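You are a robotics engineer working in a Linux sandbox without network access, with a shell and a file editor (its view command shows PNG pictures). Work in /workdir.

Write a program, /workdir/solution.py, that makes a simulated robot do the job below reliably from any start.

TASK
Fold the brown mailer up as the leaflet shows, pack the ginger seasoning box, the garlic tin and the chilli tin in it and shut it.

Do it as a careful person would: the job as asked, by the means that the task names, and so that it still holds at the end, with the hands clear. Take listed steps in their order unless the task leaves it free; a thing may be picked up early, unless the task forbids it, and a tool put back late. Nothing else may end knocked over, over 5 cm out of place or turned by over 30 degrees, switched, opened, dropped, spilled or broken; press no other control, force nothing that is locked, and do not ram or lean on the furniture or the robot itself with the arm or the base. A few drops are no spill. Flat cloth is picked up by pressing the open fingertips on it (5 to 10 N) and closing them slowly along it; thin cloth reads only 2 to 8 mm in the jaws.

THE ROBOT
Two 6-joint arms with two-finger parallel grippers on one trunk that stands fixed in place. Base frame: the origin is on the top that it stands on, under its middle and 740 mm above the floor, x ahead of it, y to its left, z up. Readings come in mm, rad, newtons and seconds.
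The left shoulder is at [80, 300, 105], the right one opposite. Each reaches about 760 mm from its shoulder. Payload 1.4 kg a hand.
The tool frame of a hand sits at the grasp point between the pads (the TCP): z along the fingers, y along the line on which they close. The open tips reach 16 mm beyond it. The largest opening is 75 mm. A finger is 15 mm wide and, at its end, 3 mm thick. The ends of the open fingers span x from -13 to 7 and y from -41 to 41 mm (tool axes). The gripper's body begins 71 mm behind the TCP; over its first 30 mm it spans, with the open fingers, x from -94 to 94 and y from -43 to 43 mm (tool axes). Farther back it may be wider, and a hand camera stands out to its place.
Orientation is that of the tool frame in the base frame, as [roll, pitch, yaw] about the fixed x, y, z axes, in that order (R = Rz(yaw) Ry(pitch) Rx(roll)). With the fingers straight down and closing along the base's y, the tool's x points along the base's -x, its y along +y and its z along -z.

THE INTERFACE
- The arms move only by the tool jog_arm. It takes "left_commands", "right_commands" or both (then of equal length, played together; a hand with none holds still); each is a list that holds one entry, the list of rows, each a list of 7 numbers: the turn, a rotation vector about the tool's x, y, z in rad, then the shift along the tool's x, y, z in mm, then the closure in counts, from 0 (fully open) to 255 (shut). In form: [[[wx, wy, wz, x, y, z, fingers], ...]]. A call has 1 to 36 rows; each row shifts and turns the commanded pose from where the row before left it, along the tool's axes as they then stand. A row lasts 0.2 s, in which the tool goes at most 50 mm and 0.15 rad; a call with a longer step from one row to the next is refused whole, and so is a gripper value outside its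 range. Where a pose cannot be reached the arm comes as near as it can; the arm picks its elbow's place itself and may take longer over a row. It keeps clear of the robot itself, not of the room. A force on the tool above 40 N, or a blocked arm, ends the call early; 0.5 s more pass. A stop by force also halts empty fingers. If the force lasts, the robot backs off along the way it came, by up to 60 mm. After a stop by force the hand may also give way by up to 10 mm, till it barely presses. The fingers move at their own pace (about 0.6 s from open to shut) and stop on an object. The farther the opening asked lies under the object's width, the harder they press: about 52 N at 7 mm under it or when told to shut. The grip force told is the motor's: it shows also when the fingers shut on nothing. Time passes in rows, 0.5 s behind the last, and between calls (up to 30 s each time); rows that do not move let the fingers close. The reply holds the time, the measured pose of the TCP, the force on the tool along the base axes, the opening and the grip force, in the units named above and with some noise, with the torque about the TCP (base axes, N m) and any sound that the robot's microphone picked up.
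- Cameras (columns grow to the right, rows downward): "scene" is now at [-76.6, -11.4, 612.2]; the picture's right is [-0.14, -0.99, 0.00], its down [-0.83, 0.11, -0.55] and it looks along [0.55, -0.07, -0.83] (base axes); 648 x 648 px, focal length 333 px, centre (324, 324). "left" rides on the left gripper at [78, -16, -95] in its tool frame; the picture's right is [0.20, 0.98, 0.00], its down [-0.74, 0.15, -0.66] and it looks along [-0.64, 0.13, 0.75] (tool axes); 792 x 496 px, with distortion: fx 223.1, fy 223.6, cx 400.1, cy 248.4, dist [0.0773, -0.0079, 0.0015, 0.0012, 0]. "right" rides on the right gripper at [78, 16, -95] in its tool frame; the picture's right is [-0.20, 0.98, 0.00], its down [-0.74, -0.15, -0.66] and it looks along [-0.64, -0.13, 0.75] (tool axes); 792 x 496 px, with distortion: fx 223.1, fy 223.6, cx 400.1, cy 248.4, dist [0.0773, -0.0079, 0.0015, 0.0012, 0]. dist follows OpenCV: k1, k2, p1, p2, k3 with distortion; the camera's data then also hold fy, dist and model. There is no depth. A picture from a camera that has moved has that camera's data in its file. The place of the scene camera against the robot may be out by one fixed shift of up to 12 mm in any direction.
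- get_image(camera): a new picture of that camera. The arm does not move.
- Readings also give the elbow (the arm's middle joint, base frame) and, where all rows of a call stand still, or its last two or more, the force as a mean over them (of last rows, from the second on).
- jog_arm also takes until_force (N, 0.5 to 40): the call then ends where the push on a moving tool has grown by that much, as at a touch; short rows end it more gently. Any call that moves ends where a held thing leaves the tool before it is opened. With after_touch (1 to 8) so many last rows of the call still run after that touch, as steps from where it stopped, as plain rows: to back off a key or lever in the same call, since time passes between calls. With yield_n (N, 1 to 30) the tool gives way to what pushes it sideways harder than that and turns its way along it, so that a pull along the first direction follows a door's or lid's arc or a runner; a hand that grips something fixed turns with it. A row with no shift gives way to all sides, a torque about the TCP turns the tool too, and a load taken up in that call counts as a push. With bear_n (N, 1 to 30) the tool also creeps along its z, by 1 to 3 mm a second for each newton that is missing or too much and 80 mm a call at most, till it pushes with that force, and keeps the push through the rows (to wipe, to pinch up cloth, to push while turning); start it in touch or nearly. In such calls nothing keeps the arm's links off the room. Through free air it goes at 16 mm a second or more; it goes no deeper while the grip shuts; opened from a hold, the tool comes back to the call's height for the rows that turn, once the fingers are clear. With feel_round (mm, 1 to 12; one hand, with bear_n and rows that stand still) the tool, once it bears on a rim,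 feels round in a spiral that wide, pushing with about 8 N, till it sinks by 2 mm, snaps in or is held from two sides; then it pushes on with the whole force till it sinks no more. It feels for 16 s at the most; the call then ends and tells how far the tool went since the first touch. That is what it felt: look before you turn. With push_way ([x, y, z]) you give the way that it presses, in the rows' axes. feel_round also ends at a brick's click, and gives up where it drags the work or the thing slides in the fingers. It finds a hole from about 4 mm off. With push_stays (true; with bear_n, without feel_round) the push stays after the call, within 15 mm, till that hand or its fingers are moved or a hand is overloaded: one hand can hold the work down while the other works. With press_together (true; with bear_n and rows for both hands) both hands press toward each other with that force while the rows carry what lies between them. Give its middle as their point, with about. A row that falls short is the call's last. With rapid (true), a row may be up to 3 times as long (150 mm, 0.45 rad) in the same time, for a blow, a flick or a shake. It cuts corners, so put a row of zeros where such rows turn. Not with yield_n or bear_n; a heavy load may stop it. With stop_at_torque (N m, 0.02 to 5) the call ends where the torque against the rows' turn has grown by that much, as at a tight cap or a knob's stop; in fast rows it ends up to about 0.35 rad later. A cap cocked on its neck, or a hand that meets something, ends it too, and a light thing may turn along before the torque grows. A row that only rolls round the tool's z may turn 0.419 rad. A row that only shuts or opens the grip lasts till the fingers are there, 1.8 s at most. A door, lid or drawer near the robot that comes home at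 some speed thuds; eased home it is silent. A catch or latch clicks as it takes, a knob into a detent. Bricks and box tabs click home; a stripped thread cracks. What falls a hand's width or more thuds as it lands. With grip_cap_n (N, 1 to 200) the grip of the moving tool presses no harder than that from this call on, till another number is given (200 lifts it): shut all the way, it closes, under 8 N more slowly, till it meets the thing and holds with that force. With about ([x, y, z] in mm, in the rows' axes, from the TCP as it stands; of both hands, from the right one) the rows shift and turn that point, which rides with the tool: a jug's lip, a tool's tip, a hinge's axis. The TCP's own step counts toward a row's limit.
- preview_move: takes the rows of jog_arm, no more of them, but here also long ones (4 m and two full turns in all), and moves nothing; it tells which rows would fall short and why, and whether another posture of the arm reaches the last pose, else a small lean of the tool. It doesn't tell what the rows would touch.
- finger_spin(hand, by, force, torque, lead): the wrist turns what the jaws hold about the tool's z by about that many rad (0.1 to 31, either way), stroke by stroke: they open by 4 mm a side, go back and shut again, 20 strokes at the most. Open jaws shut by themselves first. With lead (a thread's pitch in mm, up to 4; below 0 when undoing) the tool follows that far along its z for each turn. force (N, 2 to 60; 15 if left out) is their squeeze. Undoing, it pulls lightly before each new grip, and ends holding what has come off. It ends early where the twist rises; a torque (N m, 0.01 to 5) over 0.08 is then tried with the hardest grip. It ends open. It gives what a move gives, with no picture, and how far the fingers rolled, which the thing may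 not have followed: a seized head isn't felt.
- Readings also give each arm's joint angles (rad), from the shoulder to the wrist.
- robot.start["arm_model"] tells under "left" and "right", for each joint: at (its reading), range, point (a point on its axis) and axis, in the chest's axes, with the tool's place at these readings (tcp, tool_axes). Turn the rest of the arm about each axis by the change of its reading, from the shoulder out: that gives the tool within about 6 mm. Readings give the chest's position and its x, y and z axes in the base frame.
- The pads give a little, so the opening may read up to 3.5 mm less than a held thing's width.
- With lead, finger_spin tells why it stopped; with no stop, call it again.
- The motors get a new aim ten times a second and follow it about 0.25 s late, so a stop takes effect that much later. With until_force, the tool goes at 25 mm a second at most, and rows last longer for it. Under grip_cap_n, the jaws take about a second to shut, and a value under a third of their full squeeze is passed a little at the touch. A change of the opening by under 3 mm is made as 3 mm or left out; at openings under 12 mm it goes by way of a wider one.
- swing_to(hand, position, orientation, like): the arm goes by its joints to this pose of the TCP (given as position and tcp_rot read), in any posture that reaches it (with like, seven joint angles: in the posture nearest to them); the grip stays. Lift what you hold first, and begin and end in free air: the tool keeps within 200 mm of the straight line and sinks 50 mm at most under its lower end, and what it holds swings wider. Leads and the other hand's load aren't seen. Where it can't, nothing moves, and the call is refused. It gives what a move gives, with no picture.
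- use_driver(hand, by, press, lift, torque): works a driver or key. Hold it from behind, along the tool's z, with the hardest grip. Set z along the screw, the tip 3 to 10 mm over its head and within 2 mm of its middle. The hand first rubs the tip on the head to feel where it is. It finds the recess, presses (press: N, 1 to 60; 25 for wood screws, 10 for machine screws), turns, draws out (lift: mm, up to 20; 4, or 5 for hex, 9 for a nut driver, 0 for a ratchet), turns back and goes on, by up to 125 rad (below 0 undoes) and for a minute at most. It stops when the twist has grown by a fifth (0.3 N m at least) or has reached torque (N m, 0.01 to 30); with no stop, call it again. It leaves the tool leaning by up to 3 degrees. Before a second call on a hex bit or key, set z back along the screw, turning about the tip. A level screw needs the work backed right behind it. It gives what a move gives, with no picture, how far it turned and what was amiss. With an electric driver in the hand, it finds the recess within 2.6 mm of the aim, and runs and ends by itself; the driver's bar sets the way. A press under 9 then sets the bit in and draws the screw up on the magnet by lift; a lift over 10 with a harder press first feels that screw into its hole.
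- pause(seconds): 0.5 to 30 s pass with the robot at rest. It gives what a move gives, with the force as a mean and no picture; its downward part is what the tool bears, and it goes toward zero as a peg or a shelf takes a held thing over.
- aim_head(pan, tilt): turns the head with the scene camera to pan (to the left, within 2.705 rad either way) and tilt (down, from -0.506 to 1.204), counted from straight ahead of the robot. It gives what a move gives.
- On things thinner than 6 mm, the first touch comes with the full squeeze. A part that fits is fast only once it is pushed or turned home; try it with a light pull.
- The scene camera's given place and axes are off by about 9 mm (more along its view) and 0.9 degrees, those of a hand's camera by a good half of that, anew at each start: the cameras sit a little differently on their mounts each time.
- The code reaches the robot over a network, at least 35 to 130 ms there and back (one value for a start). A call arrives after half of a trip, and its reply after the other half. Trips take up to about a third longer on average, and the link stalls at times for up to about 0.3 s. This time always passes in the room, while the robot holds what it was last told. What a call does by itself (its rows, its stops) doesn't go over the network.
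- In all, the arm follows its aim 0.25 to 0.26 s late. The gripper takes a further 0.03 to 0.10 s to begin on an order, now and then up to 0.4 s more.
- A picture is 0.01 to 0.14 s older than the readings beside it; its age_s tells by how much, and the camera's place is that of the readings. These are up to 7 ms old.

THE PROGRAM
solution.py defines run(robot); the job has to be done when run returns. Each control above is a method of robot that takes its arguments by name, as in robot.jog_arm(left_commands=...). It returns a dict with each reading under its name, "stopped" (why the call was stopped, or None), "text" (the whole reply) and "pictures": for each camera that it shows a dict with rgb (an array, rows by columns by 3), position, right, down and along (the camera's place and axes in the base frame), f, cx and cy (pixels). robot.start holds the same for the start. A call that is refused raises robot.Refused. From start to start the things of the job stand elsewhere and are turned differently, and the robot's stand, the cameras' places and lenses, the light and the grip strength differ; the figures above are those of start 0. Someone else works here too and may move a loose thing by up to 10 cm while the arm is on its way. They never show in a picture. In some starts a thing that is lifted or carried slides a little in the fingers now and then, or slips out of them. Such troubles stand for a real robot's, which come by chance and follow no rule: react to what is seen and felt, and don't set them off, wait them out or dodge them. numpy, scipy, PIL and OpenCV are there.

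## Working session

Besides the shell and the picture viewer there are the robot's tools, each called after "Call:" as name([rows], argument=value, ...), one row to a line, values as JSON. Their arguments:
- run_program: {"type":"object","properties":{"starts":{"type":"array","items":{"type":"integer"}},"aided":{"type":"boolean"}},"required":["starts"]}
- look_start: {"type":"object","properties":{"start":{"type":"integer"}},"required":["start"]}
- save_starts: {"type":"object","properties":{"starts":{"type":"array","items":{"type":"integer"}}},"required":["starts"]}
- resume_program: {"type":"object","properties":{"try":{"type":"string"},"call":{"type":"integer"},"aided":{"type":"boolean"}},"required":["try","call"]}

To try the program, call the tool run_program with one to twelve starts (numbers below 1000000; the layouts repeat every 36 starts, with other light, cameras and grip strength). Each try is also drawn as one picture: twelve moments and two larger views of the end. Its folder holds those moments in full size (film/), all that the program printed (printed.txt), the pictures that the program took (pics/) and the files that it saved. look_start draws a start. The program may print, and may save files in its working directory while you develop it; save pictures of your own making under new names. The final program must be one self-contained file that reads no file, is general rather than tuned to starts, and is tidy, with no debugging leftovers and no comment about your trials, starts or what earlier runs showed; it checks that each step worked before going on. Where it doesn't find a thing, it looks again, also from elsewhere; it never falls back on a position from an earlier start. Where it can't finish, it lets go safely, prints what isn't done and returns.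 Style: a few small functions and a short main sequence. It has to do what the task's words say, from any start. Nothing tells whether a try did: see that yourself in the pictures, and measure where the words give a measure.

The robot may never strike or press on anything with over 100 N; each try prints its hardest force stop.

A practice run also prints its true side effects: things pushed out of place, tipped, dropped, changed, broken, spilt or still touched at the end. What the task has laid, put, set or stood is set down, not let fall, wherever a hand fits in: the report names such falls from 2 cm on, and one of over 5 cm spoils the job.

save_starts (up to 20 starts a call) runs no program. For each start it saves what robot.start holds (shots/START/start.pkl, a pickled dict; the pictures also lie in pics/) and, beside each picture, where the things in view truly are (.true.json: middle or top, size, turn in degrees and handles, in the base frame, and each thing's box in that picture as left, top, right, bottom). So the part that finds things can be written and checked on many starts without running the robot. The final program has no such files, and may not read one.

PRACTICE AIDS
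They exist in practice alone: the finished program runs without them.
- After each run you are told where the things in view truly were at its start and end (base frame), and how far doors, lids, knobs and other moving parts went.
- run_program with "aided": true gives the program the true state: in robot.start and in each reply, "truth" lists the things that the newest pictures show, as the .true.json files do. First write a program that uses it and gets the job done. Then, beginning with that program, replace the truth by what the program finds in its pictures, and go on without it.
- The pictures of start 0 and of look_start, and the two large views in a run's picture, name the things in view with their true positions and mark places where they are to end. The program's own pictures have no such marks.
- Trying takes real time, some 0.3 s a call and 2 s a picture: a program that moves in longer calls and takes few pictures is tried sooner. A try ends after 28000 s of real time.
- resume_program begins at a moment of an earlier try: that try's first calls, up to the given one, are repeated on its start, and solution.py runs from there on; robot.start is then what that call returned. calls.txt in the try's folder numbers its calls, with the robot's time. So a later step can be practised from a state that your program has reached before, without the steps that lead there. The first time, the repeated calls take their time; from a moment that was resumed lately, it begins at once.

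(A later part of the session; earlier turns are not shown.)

```bash
cd /workdir
cat runs/039_start20/solution.py; cut -c1-200 runs/039_start20/log.txt; cat runs/037_start20/solution.py;  cut -c1-200 runs/037_start20/log.txt; cut -c1-200 runs/038_start20/log.txt
```

```text
import sys; sys.path.insert(0,'/workdir')
from spy import *
@guarded
def run(robot):
    rig=resume(robot,f'/workdir/runs/037_start20/mark_astride.pkl'); box=rig.box; sync(rig,box,None)
    hand='right'; s, arm = -SIDE[hand], rig.arms[hand]; out = outward(box, hand); rig.tag='roll'
    def at(v, h, tilt, opening=SHUT, push=(0, 0)):
        R = turn(np.cross(-out, Z), tilt) @ lean(box.way(-1, 0, 0), np.interp(tilt, (0, 45), (20, 0)), box.way(1, 0, 0))
        point = box.at(4, s * v, h)
        goal = tip_at(point + corner(R), R, opening, -np.sign(R[:, 1] @ out))
        return arm.pressing(goal, -push[0] * out - push[1] * Z, point)
    def astride(angle, radius, outer_v, outer_h, push=(0, 0)):
        v, h = 96 - radius * np.sin(np.radians(angle)), 65 + radius * np.cos(np.radians(angle))
        return at(v, h, np.degrees(np.arctan2(h - outer_h, outer_v - v)), np.hypot(outer_v - v, h - outer_h), push)
    def clamp(u,h,ln,opening,press=0,v=None):
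        R=lean(box.way(-1,0,0),ln,box.way(1,0,0)); point=box.at(u,s*(102-opening/2 if v is None else v),h)
        return arm.pressing(tip_at(point+corner(R),R,opening),-press*Z,box.at(30,s*95,66))
    rig.move({hand: [clamp(4,30,20,40),clamp(-12,26,35,30),clamp(-28,22,50,24)]}, 8); rig.view('scene')
    rig.move({hand: [clamp(-28,22,50,11)]}, 5,hold=3); rig.view('scene')
    for h,press in ((17,0),(12,0),(10,8),(8,14),(6,20)):
        rig.move({hand: [clamp(-28,h,50,11,press)]}, 5,hold=2); rig.say(h,press)
    rig.view('scene'); rig.view('right')
    rig.move({hand: [clamp(-28,6,50,0,20,95)]}, 5,hold=4); rig.say('shut')
    rig.move({hand: [clamp(-28,12,50,30,0,95),clamp(-20,100,40,30,0,95)]}, 15); stand_by(rig,box,hand); sync(rig,box); rig.mark('rolled')
#201 roll R(323,-78,23) e(-6,-1,-4) F(0,1,2) g24  | T(287,9,2)188 fr=89 ba=82 li?-4 fe+=90 be+=89 ou+=89 to+=78 in+=85 be-?-11 in-?11 wi-?-4
#203 roll R(326,-82,24) e(-4,1,-3) F(0,-1,0) g12 STOP stopped in row 3 (right hand): the held thing left the tool; | T(288,9,2)188 fr=89 ba=83 li?-4 fe+=90 be+=90 ou+=90 to+=69 in+=108 be-?-11 in-?11 
#205 roll R(331,-84,22) e(0,0,-1) F(0,3,0) g9  | T(290,9,2)188 fr=89 ba=82 li?-4 fe+=90 be+=90 ou+=90 to+=69 in+=111 be-?-11 in-?11 wi-?-4
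#205 t=469 17 0 | T(290,9,2)188 fr=89 ba=82 li?-4 fe+=90 be+=90 ou+=90 to+=69 in+=111 be-?-11 in-?11 wi-?-4
#206 roll R(331,-83,20) e(1,1,2) F(-3,-2,10) g11  | T(290,9,2)188 fr=88 ba=82 li?-4 fe+=91 be+=90 ou+=90 to+=69 in+=108 be-?-11 in-?11 wi-?-4
#206 t=470 12 0 | T(290,9,2)188 fr=88 ba=82 li?-4 fe+=91 be+=90 ou+=90 to+=69 in+=108 be-?-11 in-?11 wi-?-4
#207 roll R(331,-84,15) e(9,7,12) F(-6,-3,25) g11  | T(291,9,2)188 fr=88 ba=82 li?-4 fe+=90 be+=90 ou+=90 to+=70 in+=108 be-?-11 in-?11 wi-?-4
#207 t=472 10 8 | T(291,9,2)188 fr=88 ba=82 li?-4 fe+=90 be+=90 ou+=90 to+=70 in+=108 be-?-11 in-?11 wi-?-4
#208 roll R(332,-83,20) e(18,14,27) F(-8,-4,20) g11 STOP stopped in row 6 (right hand): the force on the tool passed  | T(291,9,2)188 fr=88 ba=82 li?-4 fe+=90 be+=90 ou+=90 to+=70 in+=109 be-?-11 in-?
#208 t=474 8 14 | T(291,9,2)188 fr=88 ba=82 li?-4 fe+=90 be+=90 ou+=90 to+=70 in+=109 be-?-11 in-?11 wi-?-4
#209 roll R(333,-82,20) e(25,21,37) F(-8,-5,21) g11 STOP stopped in row 9 (right hand): the force on the tool passed  | T(291,10,2)188 fr=88 ba=82 li?-4 fe+=90 be+=90 ou+=90 to+=69 in+=109 be-?-11 in-
#209 t=476 6 20 | T(291,10,2)188 fr=88 ba=82 li?-4 fe+=90 be+=90 ou+=90 to+=69 in+=109 be-?-11 in-?11 wi-?-4
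#212 roll R(333,-82,20) e(26,19,37) F(-6,-4,20) g9 STOP stopped in row 8 (right hand): the force on the tool passed  | T(292,10,2)188 fr=88 ba=82 li?-4 fe+=90 be+=90 ou+=90 to+?69 in+=108 be-=-11 in-?
#212 t=479 shut | T(292,10,2)188 fr=88 ba=82 li?-4 fe+=90 be+=90 ou+=90 to+?69 in+=108 be-=-11 in-?11 wi-?-4
#213 roll R(323,-81,98) e(1,3,-6) F(-1,-1,0) g30  | T(292,10,2)188 fr=88 ba=83 li=-6 fe+=90 be+=90 ou+=90 to+?69 in+=105 be-?-11 in-?11 wi-?-4
#214 roll R(250,-260,151) e(0,0,-4) F(-1,0,-1) g75  | T(292,10,2)188 fr=88 ba=83 li=-6 fe+=90 be+?90 ou+?90 to+?69 in+=105 be-=-11 in-=11 wi-=-4
#215 t=484 MARK rolled | T(292,10,2)188 fr=88 ba=83 li=-6 fe+=90 be+?90 ou+?90 to+?69 in+=105 be-=-11 in-=11 wi-=-4
import sys; sys.path.insert(0,'/workdir')
from spy import *
@guarded
def run(robot):
    rig=resume(robot,f'/workdir/runs/036_start20/mark_ready.pkl'); box=rig.box; sync(rig,box,None)
    hand='right'; s, arm = -SIDE[hand], rig.arms[hand]; out = outward(box, hand); rig.tag='roll'
    def at(v, h, tilt, opening=SHUT, push=(0, 0)):
        R = turn(np.cross(-out, Z), tilt) @ lean(box.way(-1, 0, 0), np.interp(tilt, (0, 45), (20, 0)), box.way(1, 0, 0))
        point = box.at(4, s * v, h)
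        goal = tip_at(point + corner(R), R, opening, -np.sign(R[:, 1] @ out))
        return arm.pressing(goal, -push[0] * out - push[1] * Z, point)
    def astride(angle, radius, outer_v, outer_h, push=(0, 0)):
        v, h = 96 - radius * np.sin(np.radians(angle)), 65 + radius * np.cos(np.radians(angle))
        return at(v, h, np.degrees(np.arctan2(h - outer_h, outer_v - v)), np.hypot(outer_v - v, h - outer_h), push)
    rig.swing({hand: at(250, 70, 50)})
    rig.reach(hand, [at(250, 7, 50)], 2)
    rig.move({hand: [at(212, 7, 50)]}, 12)
    rig.move({hand: [at(98 + r * np.cos(np.radians(a)), r * np.sin(np.radians(a)), 50, push=(a / 50, 0))
                     for a, r in ((12, 100), (25, 101), (38, 103), (50, 104))]
              + [at(135, 98, 50, 50, (1, 0)), at(100, 106, 50, 60, (1, 0)), astride(30, 42, 110, 56, (2, 0))]}, 15)
    rig.move({hand: [astride(55, 36, 106, 52, (1, 2)), astride(80, 32, 104, 50, (0, 3)), astride(110, 30, 103, 46, (0, 3))]}, 8)
    rig.move({hand: [astride(135, 34, 103, 36, (0, 2))]}, 8); rig.view('scene'); rig.mark('astride')
    for h,press in ((25,0),(12,0),(12,-5),(16,10)):
        rig.move({hand: [at(60, h+8, 0, 44),at(60, h, 0, 44)]}, 8); sync(rig,box)
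        g=at(90,h,0,10,(0,press)); rig.move({hand: [(*g[:2],25)]}, 5); rig.move({hand: [(*g[:2],SHUT)]}, 5,hold=4); rig.view('scene'); rig.view('right'); rig.say('squeezed',h,press)
    rig.move({hand: [at(78, 24, 0, 35), at(78, 100, 0, 35)]}, 15); stand_by(rig,box,hand); sync(rig,box); rig.mark('rolled')
#194 roll R(312,-245,70) e(0,0,0) F(1,0,2) g0  | T(286,5,2)186 fr=89 ba=84 li?-4 fe+?90 be+?85 in+=10 wi+?2 be-=-11 in-=11 wi-=-4
#195 roll R(311,-244,6) e(-1,1,-1) F(1,0,0) g0  | T(286,5,2)186 fr=89 ba=84 li?-4 fe+?90 be+?85 in+=10 wi+?2 be-=-11 in-=11 wi-=-4
#196 roll R(305,-209,5) e(-2,-1,-2) F(1,-3,0) g0  | T(286,5,2)186 fr=89 ba=84 li?-4 fe+=90 be+=85 to+=3 in+=16 wi+?2 be-=-11 in-?11 wi-?-4
#197 roll R(293,-87,82) e(-1,0,1) F(2,-3,2) g57  | T(286,8,2)187 fr=89 ba=82 li?-4 fe+=90 be+=90 ou+=90 to+=8 in+=22 be-?-11 in-?11 wi-?-4
#198 roll R(297,-78,52) e(5,7,3) F(-1,-1,1) g36  | T(287,9,2)188 fr=89 ba=81 li?-4 fe+=90 be+=89 ou+=87 to+=76 in+=38 be-?-11 in-?11 wi-?-4
#199 roll R(295,-79,42) e(3,7,3) F(1,0,4) g31  | T(287,9,2)188 fr=89 ba=82 li?-4 fe+=90 be+=89 ou+=88 to+=78 in+=58 be-?-11 in-?11 wi-?-4
#200 t=459 MARK astride | T(287,9,2)188 fr=89 ba=82 li?-4 fe+=90 be+=89 ou+=88 to+=78 in+=58 be-?-11 in-?11 wi-?-4
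#201 roll R(293,-73,28) e(0,5,1) F(0,1,2) g44  | T(287,8,2)188 fr=89 ba=82 li?-4 fe+=90 be+=89 ou+=88 to+=78 in+=61 be-?-11 in-?11 wi-?-4
#203 roll R(295,-83,27) e(-3,5,0) F(0,4,1) g23  | T(287,8,2)188 fr=89 ba=82 li?-4 fe+=90 be+=89 ou+=89 to+=78 in+=83 be-?-11 in-?11 wi-?-4
#204 roll R(296,-88,27) e(-2,0,0) F(0,0,0) g8  | T(288,8,2)188 fr=88 ba=83 li?-4 fe+=90 be+=90 ou+=90 to+=72 in+=108 be-?-11 in-?11 wi-?-4
#206 t=466 squeezed 25 0 | T(288,8,2)188 fr=88 ba=83 li?-4 fe+=90 be+?90 ou+=90 to+=72 in+=108 be-=-11 in-?11 wi-?-4
#207 roll R(294,-75,14) e(-2,0,0) F(0,0,2) g44  | T(288,8,2)187 fr=88 ba=83 li?-4 fe+=90 be+?90 ou+=90 to+=71 in+=108 be-=-11 in-?11 wi-?-4
#209 roll R(297,-84,14) e(0,4,0) F(2,2,0) g25  | T(288,8,2)187 fr=88 ba=83 li?-4 fe+=90 be+?90 ou+=89 to+=65 in+=102 be-=-11 in-?11 wi-?-4
#210 roll R(297,-88,14) e(0,0,0) F(0,0,1) g8  | T(288,8,2)187 fr=88 ba=83 li?-4 fe+=90 be+?90 ou+=90 to+=69 in+=111 be-=-11 in-?11 wi-?-4
#212 t=471 squeezed 12 0 | T(288,8,2)187 fr=88 ba=83 li?-4 fe+=90 be+?90 ou+=90 to+=69 in+=111 be-=-11 in-?11 wi-?-4
#213 roll R(295,-74,14) e(0,2,0) F(1,1,1) g44  | T(288,8,2)187 fr=88 ba=83 li?-4 fe+=89 be+?90 ou+=87 to+=58 in+=88 be-=-11 in-?11 wi-?-4
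#215 roll R(299,-82,18) e(-3,3,0) F(0,2,0) g25  | T(288,8,2)187 fr=89 ba=83 li?-4 fe+=90 be+?90 ou+=89 to+=63 in+=100 be-=-11 in-?11 wi-?-4
#216 roll R(299,-87,18) e(-3,-2,-1) F(0,-1,0) g8  | T(288,8,2)187 fr=89 ba=83 li?-4 fe+=90 be+?90 ou+=90 to+=68 in+=112 be-=-11 in-?11 wi-?-4
#218 t=482 squeezed 12 -5 | T(288,8,2)187 fr=89 ba=83 li?-4 fe+=90 be+?90 ou+=90 to+=68 in+=112 be-=-11 in-?11 wi-?-4
#219 roll R(296,-74,19) e(0,2,1) F(0,0,1) g44  | T(288,8,2)187 fr=89 ba=83 li?-4 fe+=89 be+?90 ou+=87 to+=57 in+=89 be-=-11 in-?11 wi-?-4
#221 roll R(291,-91,11) e(1,4,0) F(2,2,1) g25  | T(288,8,2)187 fr=89 ba=83 li?-4 fe+=90 be+?90 ou+=90 to+=67 in+=105 be-=-11 in-?11 wi-?-4
#222 roll R(290,-90,11) e(0,4,1) F(2,3,0) g8  | T(288,7,2)187 fr=89 ba=83 li?-4 fe+=90 be+?90 ou+=90 to+=69 in+=111 be-=-11 in-?11 wi-?-4
#224 t=488 squeezed 16 10 | T(288,7,2)187 fr=89 ba=83 li?-4 fe+=90 be+?90 ou+=90 to+=69 in+=111 be-=-11 in-?11 wi-?-4
#225 roll R(300,-88,102) e(3,1,0) F(0,1,-2) g35  | T(288,7,2)187 fr=89 ba=82 li=-6 fe+=89 be+?90 ou+=51 to+=44 in+=66 be-?-11 in-?11 wi-?-4
#226 roll R(250,-261,154) e(-1,1,0) F(1,1,-1) g75  | T(288,7,2)187 fr=89 ba=82 li=-6 fe+=89 be+?90 ou+?51 to+?44 in+=66 be-=-11 in-=11 wi-=-4
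#227 t=493 MARK rolled | T(288,7,2)187 fr=89 ba=82 li=-6 fe+=89 be+?90 ou+?51 to+?44 in+=66 be-=-11 in-=11 wi-=-4
#201 roll R(296,-71,29) e(-1,3,1) F(0,0,4) g44  | T(287,8,2)188 fr=89 ba=82 li?-4 fe+=90 be+=89 ou+=88 to+=79 in+=60 be-?-11 in-?11 wi-?-4
#202 roll R(298,-82,28) e(0,4,1) F(1,2,0) g24  | T(287,8,2)188 fr=89 ba=82 li?-4 fe+=90 be+=89 ou+=89 to+=78 in+=82 be-?-11 in-?11 wi-?-4
#203 roll R(298,-85,27) e(0,2,0) F(0,0,1) g15  | T(287,8,2)188 fr=89 ba=82 li?-4 fe+=90 be+=91 ou+=90 to+=75 in+=96 be-?-11 in-?11 wi-?-4
#205 roll R(297,-85,26) e(3,5,4) F(0,-2,13) g14  | T(287,8,2)188 fr=89 ba=82 li?-4 fe+=90 be+=91 ou+=90 to+=73 in+=99 be-?-11 in-?11 wi-?-4
#205 t=467 24 5 | T(287,8,2)188 fr=89 ba=82 li?-4 fe+=90 be+=91 ou+=90 to+=73 in+=99 be-?-11 in-?11 wi-?-4
#206 roll R(297,-85,25) e(6,8,7) F(-2,-2,21) g14  | T(287,8,2)188 fr=89 ba=82 li?-4 fe+=90 be+=91 ou+=90 to+=73 in+=99 be-?-11 in-?11 wi-?-4
#206 t=469 23 10 | T(287,8,2)188 fr=89 ba=82 li?-4 fe+=90 be+=91 ou+=90 to+=73 in+=99 be-?-11 in-?11 wi-?-4
#207 roll R(296,-88,17) e(9,8,4) F(0,2,12) g9  | T(287,8,2)188 fr=89 ba=82 li?-4 fe+=90 be+=90 ou+=90 to+=70 in+=110 be-?-11 in-?11 wi-?-4
#207 t=471 22 15 | T(287,8,2)188 fr=89 ba=82 li?-4 fe+=90 be+=90 ou+=90 to+=70 in+=110 be-?-11 in-?11 wi-?-4
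#208 roll R(295,-89,14) e(14,12,7) F(0,1,16) g9  | T(287,8,2)188 fr=89 ba=83 li?-4 fe+=90 be+=90 ou+=90 to+=73 in+=108 be-?-11 in-?11 wi-?-4
#208 t=472 21 22 | T(287,8,2)188 fr=89 ba=83 li?-4 fe+=90 be+=90 ou+=90 to+=73 in+=108 be-?-11 in-?11 wi-?-4
#209 roll R(294,-90,7) e(19,15,7) F(2,2,17) g9  | T(287,8,2)188 fr=89 ba=83 li?-4 fe+=90 be+=90 ou+=90 to+=74 in+=106 be-?-11 in-?11 wi-?-4
#209 t=474 20 30 | T(287,8,2)188 fr=89 ba=83 li?-4 fe+=90 be+=90 ou+=90 to+=74 in+=106 be-?-11 in-?11 wi-?-4
#212 roll R(295,-95,23) e(-3,-7,-5) F(0,-2,-2) g9  | T(288,-1,9)187 t4 fr=91 ba=83 li?-4 fe+=90 be+=90 ou+=90 to+=72 in+=108 be-?-11 ou-=3 in-?11 wi-?-4
#213 roll R(301,-87,103) e(2,1,0) F(0,0,-1) g35  | T(287,0,6)186 t2 fr=89 ba?83 li=-6 fe+=89 be+=85 ou+=52 to+=44 in+=62 be-?-11 ou-=2 in-?11 wi-?-4
#214 roll R(249,-260,154) e(0,0,0) F(1,1,0) g75  | T(287,0,5)186 t2 fr=89 ba=81 li=-6 fe+=89 be+?85 ou+?52 to+=44 in+?62 be-=-11 ou-=2 in-=11 wi-=-4
#215 t=481 MARK rolled | T(287,0,5)186 t2 fr=89 ba=81 li=-6 fe+=89 be+?85 ou+?52 to+=44 in+?62 be-=-11 ou-=2 in-=11 wi-=-4
```

```bash
cd /workdir && cat runs/036_start20/solution.py; cut -c1-190 runs/036_start20/log.txt | head -60; cat tools/dry.py; cat sim/replica.py | head -150
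```

```text
import sys; sys.path.insert(0,'/workdir')
from spy import *
@guarded
def run(robot):
    rig=resume(robot,f'/workdir/runs/021_start20/mark_levered.pkl'); box=rig.box; sync(rig,box)
    def step(tag,f,*a):
        rig.tag=tag; r=f(rig,box,*a); return r
    h='right'; o='left'
    def see(n=None): stand_by(rig,box,h); sync(rig,box); n and rig.mark(n)
    stand_by(rig,box,*HANDS)
    step('back',fold_back); stand_by(rig,box,*HANDS); see('back')
    rig.tag='grip'; grip_front(rig,o,box,78); sync(rig,box)
    step('fe',fold_front_ear,h); see('fe'); step('be',fold_back_ear,h); see('be'); step('raise',raise_back,h); see()
    tilt_front(rig,o,box,89); sync(rig,box); rig.mark('ready')
    stepwise(rig,(12,13)); step('roll',roll_side,h); del rig.move; see('rolled'); rig.view(h)
#147 lever L(241,274,155) e(-1,-1,1) F(0,1,1) g74 R(242,-261,154) e(0,0,0) F(2,2,0) g73  | T(266,8,2)179 fr?62 in+=10 in-=11
#148 back R(211,-48,110) e(0,0,0) F(0,-1,0) g0  | T(266,8,2)179 fr=62 in+=10 in-=11
#149 back R(241,-19,12) e(0,-1,0) F(0,0,0) g0  | T(266,8,2)179 fr=62 in+=10 in-=11
#150 back R(238,-25,-2) e(20,30,24) F(-5,-5,25) g0  | T(266,8,2)179 fr=61 in+=10 in-=11
#151 back L(415,181,78) e(0,2,-1) F(1,-1,1) g70  | T(266,9,2)179 fr=61 in+=10 in-=11
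#152 back L(409,81,18) e(-4,1,-1) F(2,1,-2) g70  | T(266,9,2)179 fr=61 in+?10 in-?11 wi-=4
#153 back L(290,94,82) e(6,2,1) F(3,3,1) g21  | T(267,9,2)179 fr=61 ba=108 li=4 in+?10 in-?11 wi-=3
#154 back L(303,94,85) e(15,2,1) F(2,-2,0) g2  | T(267,9,2)179 fr=61 ba=106 li=-3 in+?10 in-?11 wi-=-2
#155 back L(292,93,81) e(19,0,4) F(1,6,7) g2  | T(267,9,2)179 fr=61 ba=113 li=-8 in+?10 in-?11 wi-=-7
#156 back L(291,94,80) e(15,-4,9) F(0,9,13) g2  | T(267,9,2)179 fr=61 ba=115 li=-11 in+?10 in-?11 wi-=-8
#157 back R(242,-19,10) e(1,-1,-1) F(0,0,-2) g0  | T(266,8,2)179 fr=61 ba=115 li=-11 in+?10 in-?11 wi-=-8
#158 back R(207,-52,128) e(0,1,1) F(0,1,-1) g0  | T(263,7,2)178 fr?61 ba=113 li=-8 in+?10 in-=11 wi-=-7
#159 back R(242,-261,154) e(1,0,-1) F(-1,0,-2) g75  | T(263,6,2)178 fr=61 ba=112 li=-8 in+?10 in-=11 wi-=-7
#161 back L(248,94,46) e(25,-36,38) F(-1,0,16) g3  | T(258,4,2)177 fr=61 ba=148 li=-19 in+=10 be-=-28 in-=11 wi-=-18
#162 back L(322,94,89) e(2,1,-2) F(-2,-1,-1) g2  | T(279,3,3)184 t1 fr=61 ba=97 li=-3 in+=10 be-=-11 in-=11 wi-=-2
#163 back L(325,195,89) e(1,0,-2) F(-2,-1,0) g50  | T(278,3,2)184 fr?61 ba?97 li=-4 in+=10 be-=-11 in-=11 wi-=-4
#164 back L(243,274,155) e(1,-1,0) F(0,1,-2) g75 R(242,-261,155) e(0,1,1) F(-1,-1,1) g75  | T(278,3,2)184 fr?61 ba?97 li?-4 in+=10 be-=-11 in-=11 wi-=-4
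#165 back R(242,-261,155) e(0,1,1) F(-1,0,1) g75  | T(278,3,2)184 fr?61 ba?97 li?-4 in+=10 be-=-11 in-=11 wi-=-4
#166 t=374 MARK back | T(278,3,2)184 fr?61 ba?97 li?-4 in+=10 be-=-11 in-=11 wi-=-4
#167 grip L(199,48,125) e(-1,0,0) F(0,0,2) g40  | T(278,3,2)184 fr=61 ba=85 li=-4 in+=10 be-=-11 in-=11 wi-=-4
#168 grip L(201,47,35) e(0,-1,0) F(-1,0,1) g40  | T(278,3,2)184 fr=61 ba=85 li=-4 in+=10 be-=-11 in-=11 wi-=-4
#169 grip L(201,47,36) e(1,-1,0) F(-1,0,2) g2  | T(278,3,2)184 fr=60 ba=85 li=-4 in+=10 be-=-11 in-=11 wi-=-4
#170 grip L(212,47,37) e(12,-19,13) F(-3,0,11) g2  | T(280,2,2)184 fr=77 ba=84 li=-4 in+=10 be-=-11 in-=11 wi-=-4
#173 fe R(202,-137,94) e(0,0,0) F(1,1,1) g0  | T(279,1,2)184 fr=77 ba=84 li?-4 in+=10 be-=-11 in-=11 wi-?-4
#175 fe R(235,-71,33) e(1,-2,0) F(0,-1,1) g27  | T(286,7,2)187 fr=77 ba=83 li?-4 fe+=154 be+=-11 in+=10 be-=-11 in-?11 wi-?-4
#176 fe R(253,-104,117) e(3,3,1) F(0,0,0) g61  | T(286,7,2)187 fr=77 ba=83 li?-4 fe+=90 be+=-11 in+?10 be-=-11 in-?11 wi-?-4
#177 fe R(242,-267,154) e(0,0,0) F(1,0,-1) g75  | T(286,7,2)187 fr=77 ba=83 li=-4 fe+=90 be+?-11 in+=10 be-=-11 in-=11 wi-=-4
#178 t=402 MARK fe | T(286,7,2)187 fr=77 ba=83 li=-4 fe+=90 be+?-11 in+=10 be-=-11 in-=11 wi-=-4
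#180 be R(403,-170,50) e(1,0,-1) F(-3,0,0) g0  | T(285,7,2)187 fr=77 ba=83 li?-4 fe+?90 be+=-11 in+=10 be-=-11 in-?11 wi-?-4
#182 be R(326,-51,20) e(-3,1,-1) F(0,-1,1) g0  | T(285,6,2)186 fr=77 ba=76 li=-4 fe+=90 be+=145 in+?10 be-?-11 in-?11 wi-?-4
#183 be R(337,-177,57) e(3,0,-1) F(-2,1,0) g0  | T(285,6,2)186 fr=77 ba=73 li?-4 fe+=90 be+=85 in+=10 be-?-11 in-?11 wi-?-4
#184 be R(248,-262,154) e(-1,0,0) F(0,-1,-2) g75  | T(285,6,2)186 fr=77 ba=73 li=-4 fe+=90 be+?85 in+=10 be-=-11 in-=11 wi-=-4
#185 t=425 MARK be | T(285,6,2)186 fr=77 ba=73 li=-4 fe+=90 be+?85 in+=10 be-=-11 in-=11 wi-=-4
#187 raise R(425,-177,112) e(-1,0,0) F(-3,0,-2) g0  | T(285,6,2)186 fr=77 ba=73 li?-4 fe+=90 be+=85 in+=10 be-=-11 in-=11 wi-?-4
#188 raise R(352,-86,104) e(4,1,-1) F(4,0,1) g0  | T(285,6,3)186 t2 fr=78 ba=92 fe+=90 be+=85 in+?10 wi+=3 be-?-11 in-?11 wi-?-4
#189 raise R(420,-161,91) e(1,0,0) F(-4,1,0) g0  | T(285,6,2)186 fr=77 ba=86 fe+?90 be+=85 in+=10 wi+=2 be-=-11 in-=11 wi-?-4
#190 raise R(246,-263,154) e(-1,0,-1) F(2,1,0) g75  | T(285,6,2)186 fr=77 ba=85 li=-4 fe+=90 be+=85 in+?10 wi+?2 be-=-11 in-=11 wi-=-4
#192 raise L(225,49,37) e(10,-16,9) F(-1,1,7) g2  | T(286,5,2)186 fr=89 ba=84 li=-4 fe+=90 be+=85 in+?10 wi+?2 be-=-11 in-=11 wi-=-4
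#193 t=440 MARK ready | T(286,5,2)186 fr=89 ba=84 li=-4 fe+=90 be+=85 in+?10 wi+?2 be-=-11 in-=11 wi-=-4
#194 roll R(306,-246,69) e(0,0,-1) F(-2,0,0) g0  | T(286,5,2)186 fr=89 ba=84 li?-4 fe+?90 be+?85 in+=10 wi+?2 be-=-11 in-=11 wi-=-4
#195 roll R(305,-245,7) e(-1,1,0) F(0,0,2) g0  | T(286,5,2)186 fr=89 ba=84 li?-4 fe+?90 be+?85 in+=10 wi+?2 be-=-11 in-=11 wi-=-4
#196 roll R(299,-209,4) e(-2,-1,-3) F(1,-3,0) g0  | T(286,5,2)186 fr=89 ba=84 li?-4 fe+=90 be+=85 to+=3 in+=16 wi+?2 be-=-11 in-?11 wi-?-4
#197 roll R(298,-195,18) e(-1,-3,-3) F(2,-5,0) g0  | T(286,5,2)186 fr=89 ba=84 li?-4 fe+=90 be+=85 to+=11 in+=29 wi+?2 be-=-11 in-?11 wi-?-4
#198 roll R(298,-187,40) e(-1,-1,-4) F(0,-2,-2) g0  | T(286,5,2)186 fr=89 ba=84 li?-4 fe+=90 be+=85 ou+=13 to+=10 in+=26 wi+?2 be-=-11 in-?11 wi-?-4
#199 roll R(297,-176,61) e(0,-1,-3) F(0,-1,-3) g0  | T(286,5,2)186 fr=89 ba=84 li?-4 fe+=90 be+=85 ou+=27 to+=8 in+=22 wi+=2 be-?-11 in-?11 wi-?-4
#200 roll R(295,-161,78) e(0,-1,-3) F(1,0,-1) g0  | T(286,5,2)186 fr=89 ba=84 li?-4 fe+=90 be+=85 ou+=40 to+=8 in+=22 wi+=2 be-?-11 in-?11 wi-?-4
#201 roll R(292,-146,79) e(-2,1,-1) F(1,-1,0) g50  | T(286,5,2)186 fr=89 ba=84 li?-4 fe+=90 be+=85 ou+=61 to+=7 in+=21 wi+=2 be-?-11 in-?11 wi-?-4
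#202 roll R(289,-115,84) e(-2,0,0) F(3,-2,0) g60  | T(286,5,2)186 fr=89 ba=84 li?-4 fe+=90 be+=88 ou+=80 to+=6 in+=20 wi+=2 be-?-11 in-?11 wi-?-4
#203 roll R(286,-88,81) e(-1,0,1) F(0,-4,2) g57  | T(286,5,2)186 fr=89 ba=83 li?-4 fe+=90 be+=90 ou+=90 to+=9 in+=23 be-?-11 in-?11 wi-?-4
#204 roll R(291,-82,73) e(3,3,6) F(1,-8,6) g51  | T(288,9,2)188 fr=89 ba=83 li?-4 fe+=90 be+=90 ou+=90 to+=18 in+=34 wi+=3 be-?-11 in-?11 wi-?-4
#205 roll R(291,-77,62) e(5,8,5) F(1,0,1) g45  | T(288,9,2)188 fr=89 ba=83 li?-4 fe+=90 be+=90 ou+=90 to+=42 in+=39 be-?-11 in-?11 wi-?-4
#206 roll R(291,-79,52) e(5,7,3) F(0,0,1) g36  | T(288,9,2)188 fr=89 ba=83 li?-4 fe+=90 be+=89 ou+=87 to+=73 in+=41 be-?-11 in-?11 wi-?-4
#208 roll R(289,-83,41) e(4,6,3) F(-1,-1,4) g24  | T(288,9,2)188 fr=89 ba=84 li?-4 fe+=90 be+=90 ou+=89 to+=90 in+=59 be-?-11 in-?11 wi-?-4
#210 roll R(290,-88,38) e(3,4,9) F(-2,-2,23) g14  | T(288,9,2)188 fr=89 ba=84 li?-4 fe+=89 be+=89 ou+=89 to+=84 in+=83 be-?-11 in-?11 wi-?-4
#211 roll R(290,-88,38) e(2,5,9) F(-3,-3,22) g13  | T(288,9,2)188 fr=89 ba=84 li?-4 fe+=89 be+=89 ou+=89 to+=83 in+=85 be-?-11 in-?11 wi-?-4
#212 roll R(289,-85,29) e(1,7,2) F(-2,0,1) g35  | T(288,9,2)188 fr=89 ba=84 li?-4 fe+=89 be+=89 ou+=88 to+=81 in+=74 be-?-11 in-?11 wi-?-4
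#213 roll R(289,-90,103) e(1,2,1) F(0,0,0) g35  | T(288,9,2)188 fr=89 ba=84 li?-4 fe+=89 be+=85 ou+=51 to+=47 in+=45 be-?-11 in-?11 wi-?-4
#214 roll R(247,-265,153) e(-2,0,-1) F(1,2,0) g75  | T(288,9,2)188 fr=89 ba=84 li=-6 fe+=89 be+=85 ou+?51 to+?47 in+?45 be-=-11 in-=11 wi-=-4
#215 t=474 MARK rolled | T(288,9,2)188 fr=89 ba=84 li=-6 fe+=89 be+=85 ou+?51 to+?47 in+?45 be-=-11 in-=11 wi-=-4
"""ideal robot, vision stubbed: catches joint limits and crashes before a real run"""
import sys,os,pickle,json,glob,shutil
sys.path.insert(0,'/workdir')
S=int(sys.argv[1]); d=f'/tmp/dry_start{S}'; shutil.rmtree(d,ignore_errors=True); os.makedirs(d); os.chdir(d)
import lib
from lib import *
sys.path.insert(0,'/workdir/sim'); import selfcol
class Fake:
    class Refused(Exception): pass
    def __init__(s):
        s.start=pickle.load(open(f'/workdir/shots/{S%36}/start.pkl','rb')); T={}
        for f in glob.glob(f'/workdir/shots/{S%36}/pics/*.true.json'):
            t=json.load(open(f))
            for x in (t if isinstance(t,list) else t['things']): T[x['name']]=x
        s.start['truth']=list(T.values()); s.t=0
        s.P={h:[np.array(s.start[h+'_position']),Rotation.from_euler('xyz',s.start[h+'_tcp_rot']).as_matrix(),75] for h in HANDS}
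    def out(s,stopped=None):
        r=dict(s.start,text='',stopped=stopped,clock=s.t)
        for h,(p,R,g) in s.P.items():
            r[h+'_position']=list(p); r[h+'_tcp_rot']=list(Rotation.from_matrix(R).as_euler('xyz')); r[h+'_finger_gap']=g
        return r
    def jog_arm(s,**k):
        s.t+=0.6
        for h in HANDS:
            rows=k.get(h+'_commands',[[]])[0]
            for row in rows:
                assert np.linalg.norm(row[:3])<0.15 and np.linalg.norm(row[3:6])<50,('long row',row)
                s.t+=0.2/len([x for x in k if 'commands' in x])
                p,R,g=s.P[h]; p=p+R@row[3:6]; R=R@rot(row[:3]); g=75*(1-row[6]/255); s.P[h]=[p,R,g]
        return s.out()
    def swing_to(s,hand,position,orientation,**k):
        s.P[hand][:2]=np.array(position),Rotation.from_euler('xyz',orientation).as_matrix(); s.t+=2
        return s.out()
    def preview_move(s,**k): return selfcol.preview(s.P,k)
    def __getattr__(s,n): return lambda **k:s.out()
_fit=lib.fit
def fit(views,state,spread,cs,reaches):
    if views[0].rgb.shape[0]==648 and spread[0]==60: return _fit(views,state,spread,cs,reaches)
    return state,1.0,300
lib.fit=fit
lib.DRY=True
import spy
_r=spy.Spy.true_state
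import solution
f=Fake(); solution.run(f); print('dry time',round(f.t))
"""Local MuJoCo stand-in for the robot and the mailer (development only)."""
import sys,pickle,copy; sys.path.insert(0,'/workdir')
import mujoco, lib
from lib import *
from scipy.spatial import ConvexHull
import selfcol
K=vec(250,330,330,16,15,9); DT=0.002
def f(*a): return ' '.join(f'{x:.6g}' for x in np.ravel(a))
def mm(*a): return f(np.ravel(a)/1000)
def arm_xml(h,err):
    s=-SIDE[h]; j=lambda i,ax,ref=0: f'<joint name="{h}{i}" axis="{f(ax)}" ref="{ref}" armature="{.1 if i<3 else .004}" damping="{K[i]*.05}" frictionloss="{K[i]*FRICTION[i]}"/>'
    I=lambda m:f'<inertial pos="0 0 0" mass="{m}" diaginertia="{f([m*.002]*3)}"/>'
    G='class="g"'; fing=''
    for sg,n in((1,'a'),(-1,'b')):
        fing+=f'<body name="{h}{n}" gravcomp="1">{I(.05)}<joint name="{h}{n}" type="slide" axis="0 {sg} 0" range="-0.0005 0.0375" damping="40" armature=".2"/><geom name="{h}_tip{n}" class="pad" mesh="tip{n}"/><geom name="{h}_root{n}" class="pad" mesh="root{n}"/></body>'
    cy=16*s
    return f'''<body pos="{mm(base_of(h)+err[:3])}" gravcomp="1">{I(1)}<joint name="{h}sag" type="slide" axis="0 0 1" stiffness="6000" damping="200"/>
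<body gravcomp="1">{I(.5)}{j(0,Z*s)}<body pos=".02 0 0" gravcomp="1">{I(.5)}{j(1,Y)}<geom name="{h}_upper" {G} type="capsule" fromto="0 0 0 0 0 .264" size=".04"/>
<body pos="0 0 .264" gravcomp="1">{I(.5)}{j(2,Y,np.pi/2)}<geom name="{h}_fore" {G} type="capsule" fromto="0 0 .03 .245 0 .06" size=".035"/>
<body pos=".245 0 .06" gravcomp="1">{I(.3)}{j(3,Y)}<geom name="{h}_link" {G} type="capsule" fromto="0 0 0 .074 0 0" size=".033"/><geom name="{h}_m5" {G} type="box" pos=".074 0 .06" size=".03 .03 .03"/>
<body pos=".074 0 0" gravcomp="1">{I(.3)}{j(4,-Z*s,np.pi/2)}<body gravcomp="1">{I(.3)}{j(5,X*s)}
<body name="{h}" pos="{mm(rot(Y*np.pi/2)@(-WRIST+err[3:6]))}" quat="{f(Rotation.from_matrix(rot(Y*np.pi/2)@rot(np.radians(err[6:]))).as_quat()[[3,0,1,2]])}" gravcomp="1">{I(.1)}
<geom name="{h}_body" {G} type="box" pos="{mm(-42,0,-80)}" size="{mm(48,44,13)}"/><geom name="{h}_motor" {G} type="cylinder" pos="{mm(-44,0,-120)}" size=".031 .04"/>
<geom name="{h}_cam" {G} type="box" pos="{mm(80,cy,-98)}" size="{mm(13,13,13)}"/><geom name="{h}_stick" {G} type="capsule" fromto="{mm(-15,cy*.4,-125,78,cy,-100)}" size=".005"/>
{fing}</body></body></body></body></body></body></body></body>'''
def model_xml(P):
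    assets=''
    for sg,n in((1,'a'),(-1,'b')):
        ring=lambda z,x0,t:[(x,sg*y,z) for x in(x0,7 if z<10 else 4) for y in(0,t)]
        assets+=f'<mesh name="tip{n}" vertex="{mm(ring(16,-2,3)+ring(-14,-26,3+30*P["slope"]))}"/><mesh name="root{n}" vertex="{mm(ring(-14,-26,3+30*P["slope"])+ring(-58,-80,3+66*P["slope"]))}"/>'
    def panel(n):
        nonlocal assets
        parent,pt,way,o=PANELS[n]; o=o.copy()
        if n.startswith('inner'): o[:,1]=o[:,1].clip(-230,230)
        if 'ear' in n: o[:,0]=np.sign(o[:,0])*abs(o[:,0]).clip(60.1)
        if n=='base': o[:,1]=o[:,1].clip(-97,97); o[:,0]=o[:,0].clip(-55.2,55.2)
        o=o[ConvexHull(o).vertices]; assets+=f'<mesh name="{n}" vertex="{mm([(*p,z) for p in o for z in (0,3)])}"/>'
        kids=''.join(panel(c) for c in NAMES if PANELS[c][0]==n)
        g=f'<geom name="{n}" class="card" mesh="{n}"/>'
        if not parent: return f'<body name="base"><freejoint name="base"/>{g}{kids}</body>'
        t=np.cross(way,Z)[:2]; on=o[abs((o-pt[:2])@way[:2])<1]@t; k=P['k']*np.ptp(on)/1000*(P['kt'] if n[:3] in('top','inn') else P['ke'] if 'ear' in n else 1)
        return f'<body name="{n}"><joint name="{n}" pos="{mm(pt)}" axis="{f(way[1],-way[0],0)}" stiffness="{k}" damping="{k*.04}" frictionloss="{k*np.radians(8)}" solimpfriction=".9999 .9999 .001" solreffriction=".004 1" armature="2e-5" range="-2.5 3.1"/>{g}{kids}</body>'
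    box=panel('base'); arms=''.join(arm_xml(h,P['err'][h]) for h in HANDS)
    act=''.join(f'<position joint="{h}{i}" kp="{K[i]}"/>' for h in HANDS for i in range(6))+''.join(f'<position name="{h}{n}" joint="{h}{n}" kp="15000" forcelimited="true" forcerange="-52 52"/>' for h in HANDS for n in 'ab')
    eq=''.join(f'<joint joint1="{h}a" joint2="{h}b" solref=".004 1" solimp=".99 .999 .001"/>' for h in HANDS)
    return f'''<mujoco><compiler angle="radian"/><option timestep="{DT}" integrator="implicitfast" cone="elliptic" impratio="5" iterations="30" noslip_iterations="2"><flag multiccd="enable"/></option>
<default><geom solref=".004 1" solimp=".98 .995 .001"/><default class="g"><geom contype="1" conaffinity="6" friction="{P['body']}" priority="2"/></default><default class="pad"><geom type="mesh" contype="1" conaffinity="6" friction="{P['pad']} .004" condim="4" priority="2"/></default>
<default class="card"><geom type="mesh" contype="2" conaffinity="7" density="150" friction="{P['card']}"/></default></default>
<asset>{assets}</asset><worldbody><geom name="table" type="box" contype="4" conaffinity="3" priority="1" friction="{P['table']}" pos="{mm(P['edge']-500,0,-20)}" size=".5 .8 .02"/>{arms}{box}</worldbody><equality>{eq}</equality><actuator>{act}</actuator></mujoco>'''
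START=pickle.load(open('/workdir/shots/20/start.pkl','rb'))
class Sim:
    class Refused(Exception): pass
    def __init__(s,seed=0,noise=1.0,**over):
        r=s.rng=np.random.default_rng(seed); u=lambda a,b:(a+b)/2+noise*r.uniform(-1,1)*(b-a)/2
        s.noise=noise; s.P=P=dict(kt=u(1.8,2.8),ke=1,grip=u(.36,.44),k=u(.6,.9),pad=u(.6,1.1),body=.7,card=u(.4,.7),table=u(.35,.75),edge=u(335,450),slope=u(.27,.38),err={h:noise*r.normal(0,[.7,.7,.5,.7,.7,.3,.3,.3,.3]) for h in HANDS}); P.update(over)
        m=s.m=mujoco.MjModel.from_xml_string(model_xml(P)); d=s.d=mujoco.MjData(m)
        s.qa={h:np.array([m.joint(f'{h}{i}').qposadr[0] for i in range(6)]) for h in HANDS}
        s.ha=np.array([m.joint(n).qposadr[0] for n in NAMES[1:]]); s.creep=np.zeros(16); s.hi=np.zeros(16); s.lo=np.zeros(16); s.b0=m.joint('base').qposadr[0]
        s.cmd={}; s.grip={}; s.cap={}; s.target={}; s.ga={}; s.latched=set(); s.film=[]; s.bumps={}; s.fmax=0; s.n=0; s.tag=''
        s.owner=np.array([0 if m.geom(i).name.startswith('left_') else 1 if m.geom(i).name.startswith('right_') else -1 for i in range(m.ngeom)])
        for i,h in enumerate(HANDS):
            p,R=vec(300,300*SIDE[h],300),lean(X,45,-X); s.cmd[h]=(p,R); q=ik(h,p,R)[0]; d.qpos[s.qa[h]]=q; d.ctrl[6*i:6*i+6]=q; s.target[h]=q
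            s.grip[h]=s.ga[h]=75.; s.cap[h]=52*P['grip']
            for n in 'ab': d.joint(h+n).qpos=.0375; d.actuator(h+n).ctrl=.0375
        s.put(230,0,180)
    def put(s,x,y,front,peaks={}):
        a=np.radians(front)/2; s.d.qpos[s.b0:s.b0+7]=x/1e3,y/1e3,0.0002,np.cos(a),0,0,np.sin(a)
        for n,p in peaks.items():
            i=NAMES.index(n)-1; s.hi[i]=p; s.d.qpos[s.ha[i]]=np.radians(min(.51*p-1,83))
        s.plastic(); mujoco.mj_forward(s.m,s.d); s.start=dict(START,**s.reply())
    def angles(s): return np.degrees(s.d.qpos[s.ha])
    def state(s):
        b=s.d.body('base'); R=b.xmat.reshape(3,3); return np.r_[b.xpos[:2]*1e3,np.degrees(np.arctan2(R[1,0],R[0,0]))%360,s.angles()]
    def plastic(s):
        a=s.angles(); s.hi=np.maximum(s.hi,a); s.lo=np.minimum(s.lo,a)
        s.creep+=(np.minimum(.83*a-39,76.5)-s.creep).clip(0)*.02/2.5
        rest=np.maximum((.51*s.hi-8).clip(0,76.5),s.creep)+(.51*s.lo+8).clip(None,0)*(s.hi<40)
        for sd in '+-':
            i=[NAMES.index(n+sd)-1 for n in('outer','top','inner')]
            if sd not in s.latched and abs(a[i].sum()-270)<4 and a[i[0]]>85:
                s.latched.add(sd)
                for n in('outer','top','inner'): s.m.joint(n+sd).stiffness[:]*=10; s.m.joint(n+sd).damping[:]*=10
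            if sd in s.latched: rest[i]=90
        s.m.qpos_spring[s.ha]=np.radians(rest)
    def forces(s):
        F=np.zeros((2,3)); w=np.zeros(6); c=s.d.contact; o=s.owner[c.geom]
        for i in np.flatnonzero(o.max(1)>=0):
            mujoco.mj_contactForce(s.m,s.d,i,w); g=c.frame[i].reshape(3,3).T@w[:3]; k=int(o[i,1]>=0); F[o[i,k]]+=g*(1 if k else -1)
            a,b=s.m.geom(c.geom[i,k]).name,s.m.geom(c.geom[i,1-k]).name
            if w[0]>.3 and '_tip' not in a and '_root' not in a: key=a[0].upper()+a[a.index('_'):]+':'+b; s.bumps[key]=max(s.bumps.get(key,0),w[0])
        return F
    def tick(s):
        d=s.d
        for i,h in enumerate(HANDS):
            d.ctrl[6*i:6*i+6]+=(s.target[h]-d.ctrl[6*i:6*i+6])*.12
            s.ga[h]+=np.clip(s.grip[h]-s.ga[h],-2.5,2.5)
            for n in 'ab': a=s.m.actuator(h+n); a.forcerange[:]=-s.cap[h],52; d.ctrl[a.id]=(s.ga[h]-(8 if s.ga[h]<.5 else 0))/2000
        mujoco.mj_step(s.m,d,10); s.plastic(); s.n+=1
        if s.n%10==0: s.film.append((s.tag,d.geom_xpos.copy(),d.geom_xmat.copy()))
    def reading(s,h): return fk(h,s.d.qpos[s.qa[h]])[:2]
    def reply(s,stopped=None):
        r=dict(text='',stopped=stopped,clock=s.d.time); F=s.forces()
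        for i,h in enumerate(HANDS):
            p,R=s.reading(h); r[h+'_position']=p; r[h+'_tcp_rot']=Rotation.from_matrix(R).as_euler('xyz')
            r[h+'_finger_gap']=max(0,2000*s.d.joint(h+'a').qpos[0]-.7); r[h+'_wrist_force']=F[i]+s.rng.normal(0,1.2*s.noise,3); r[h+'_wrist_torque']=np.zeros(3)
        return r
    def jog_arm(s,until_force=None,grip_cap_n=None,**k):
        rows={h:k[h+'_commands'][0] for h in HANDS if h+'_commands' in k}; stopped=None; F0=s.F=s.forces()
        for h in rows:
            if grip_cap_n: s.cap[h]=min(grip_cap_n,52)*s.P['grip']
        for i in range(len(next(iter(rows.values())))):
            old=dict(s.cmd); n=10
            for h in rows:
                assert np.linalg.norm(rows[h][i][:3])<.15 and np.linalg.norm(rows[h][i][3:6])<50
                s.grip[h]=75*(1-rows[h][i][6]/255)
                if until_force: n=max(n,int(np.linalg.norm(rows[h][i][3:6])*2))
            for t in range(1,n+1):
                for h in rows:
                    r=np.array(rows[h][i][:6])*t/n; p,R=old[h]; s.cmd[h]=(p+R@r[3:],R@rot(r[:3]))
                    if t%2==0: s.target[h]=ik(h,*s.cmd[h])[0]
                s.tick()
                if t%2==0:
                    F=s.F=.5*s.F+.5*s.forces(); big=np.linalg.norm(F,axis=1).max(); s.fmax=max(s.fmax,big)
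                    if big>40: stopped='force'
                    if until_force and max(np.linalg.norm((F-F0)[HANDS.index(h)]) for h in rows)>until_force: stopped='touch'
                    if stopped: break
            if stopped:
                for h in rows: s.cmd[h]=s.reading(h); s.target[h]=ik(h,*s.cmd[h])[0]
                break
        for _ in range(30): s.tick()
        return s.reply(stopped)
    def pause(s,seconds):
        for _ in range(int(seconds*50)): s.tick()
        return s.reply()
    def aim_head(s,**k): return s.reply()
    def preview_move(s,**k): return selfcol.preview(s.cmd,k)
    def shapes(s):
        if not hasattr(s,'_sh'):
            s._sh=[]; m=s.m
            for i in range(m.ngeom):
                g=m.geom(i); z=g.size; t=g.type[0]; ring=np.array([(np.cos(a),np.sin(a),0) for a in np.arange(10)*np.pi/5])*z[0]
                if t==7: k=g.dataid[0]; v=m.mesh_vert[m.mesh_vertadr[k]:][:m.mesh_vertnum[k]].astype(float)
                elif t==6: v=np.array([(a,b,c) for a in(-1,1) for b in(-1,1) for c in(-1,1)])*z
                else: v=np.r_[ring+Z*z[1],ring-Z*z[1]]
                H=ConvexHull(v); n=g.name
                col=(225,225,225) if n=='table' else (90,110,170) if n.startswith('left_') else (100,160,100) if n.startswith('right_') else (235,150,90) if 'ear' in n else (200,120,160) if 'wing' in n else (230,200,110) if n[:3] in('inn','top','tuc') else (205,165,115)
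                s._sh.append((n,v,H.equations,H.simplices,col))
        return s._sh
    def draw(s,frame=-1,az=200,el=30,span=420,size=330,centre=None):
        tag,xp,xm=s.film[frame]; e=vec(np.cos(np.radians(az))*np.cos(np.radians(el)),np.sin(np.radians(az))*np.cos(np.radians(el)),np.sin(np.radians(el)))
```

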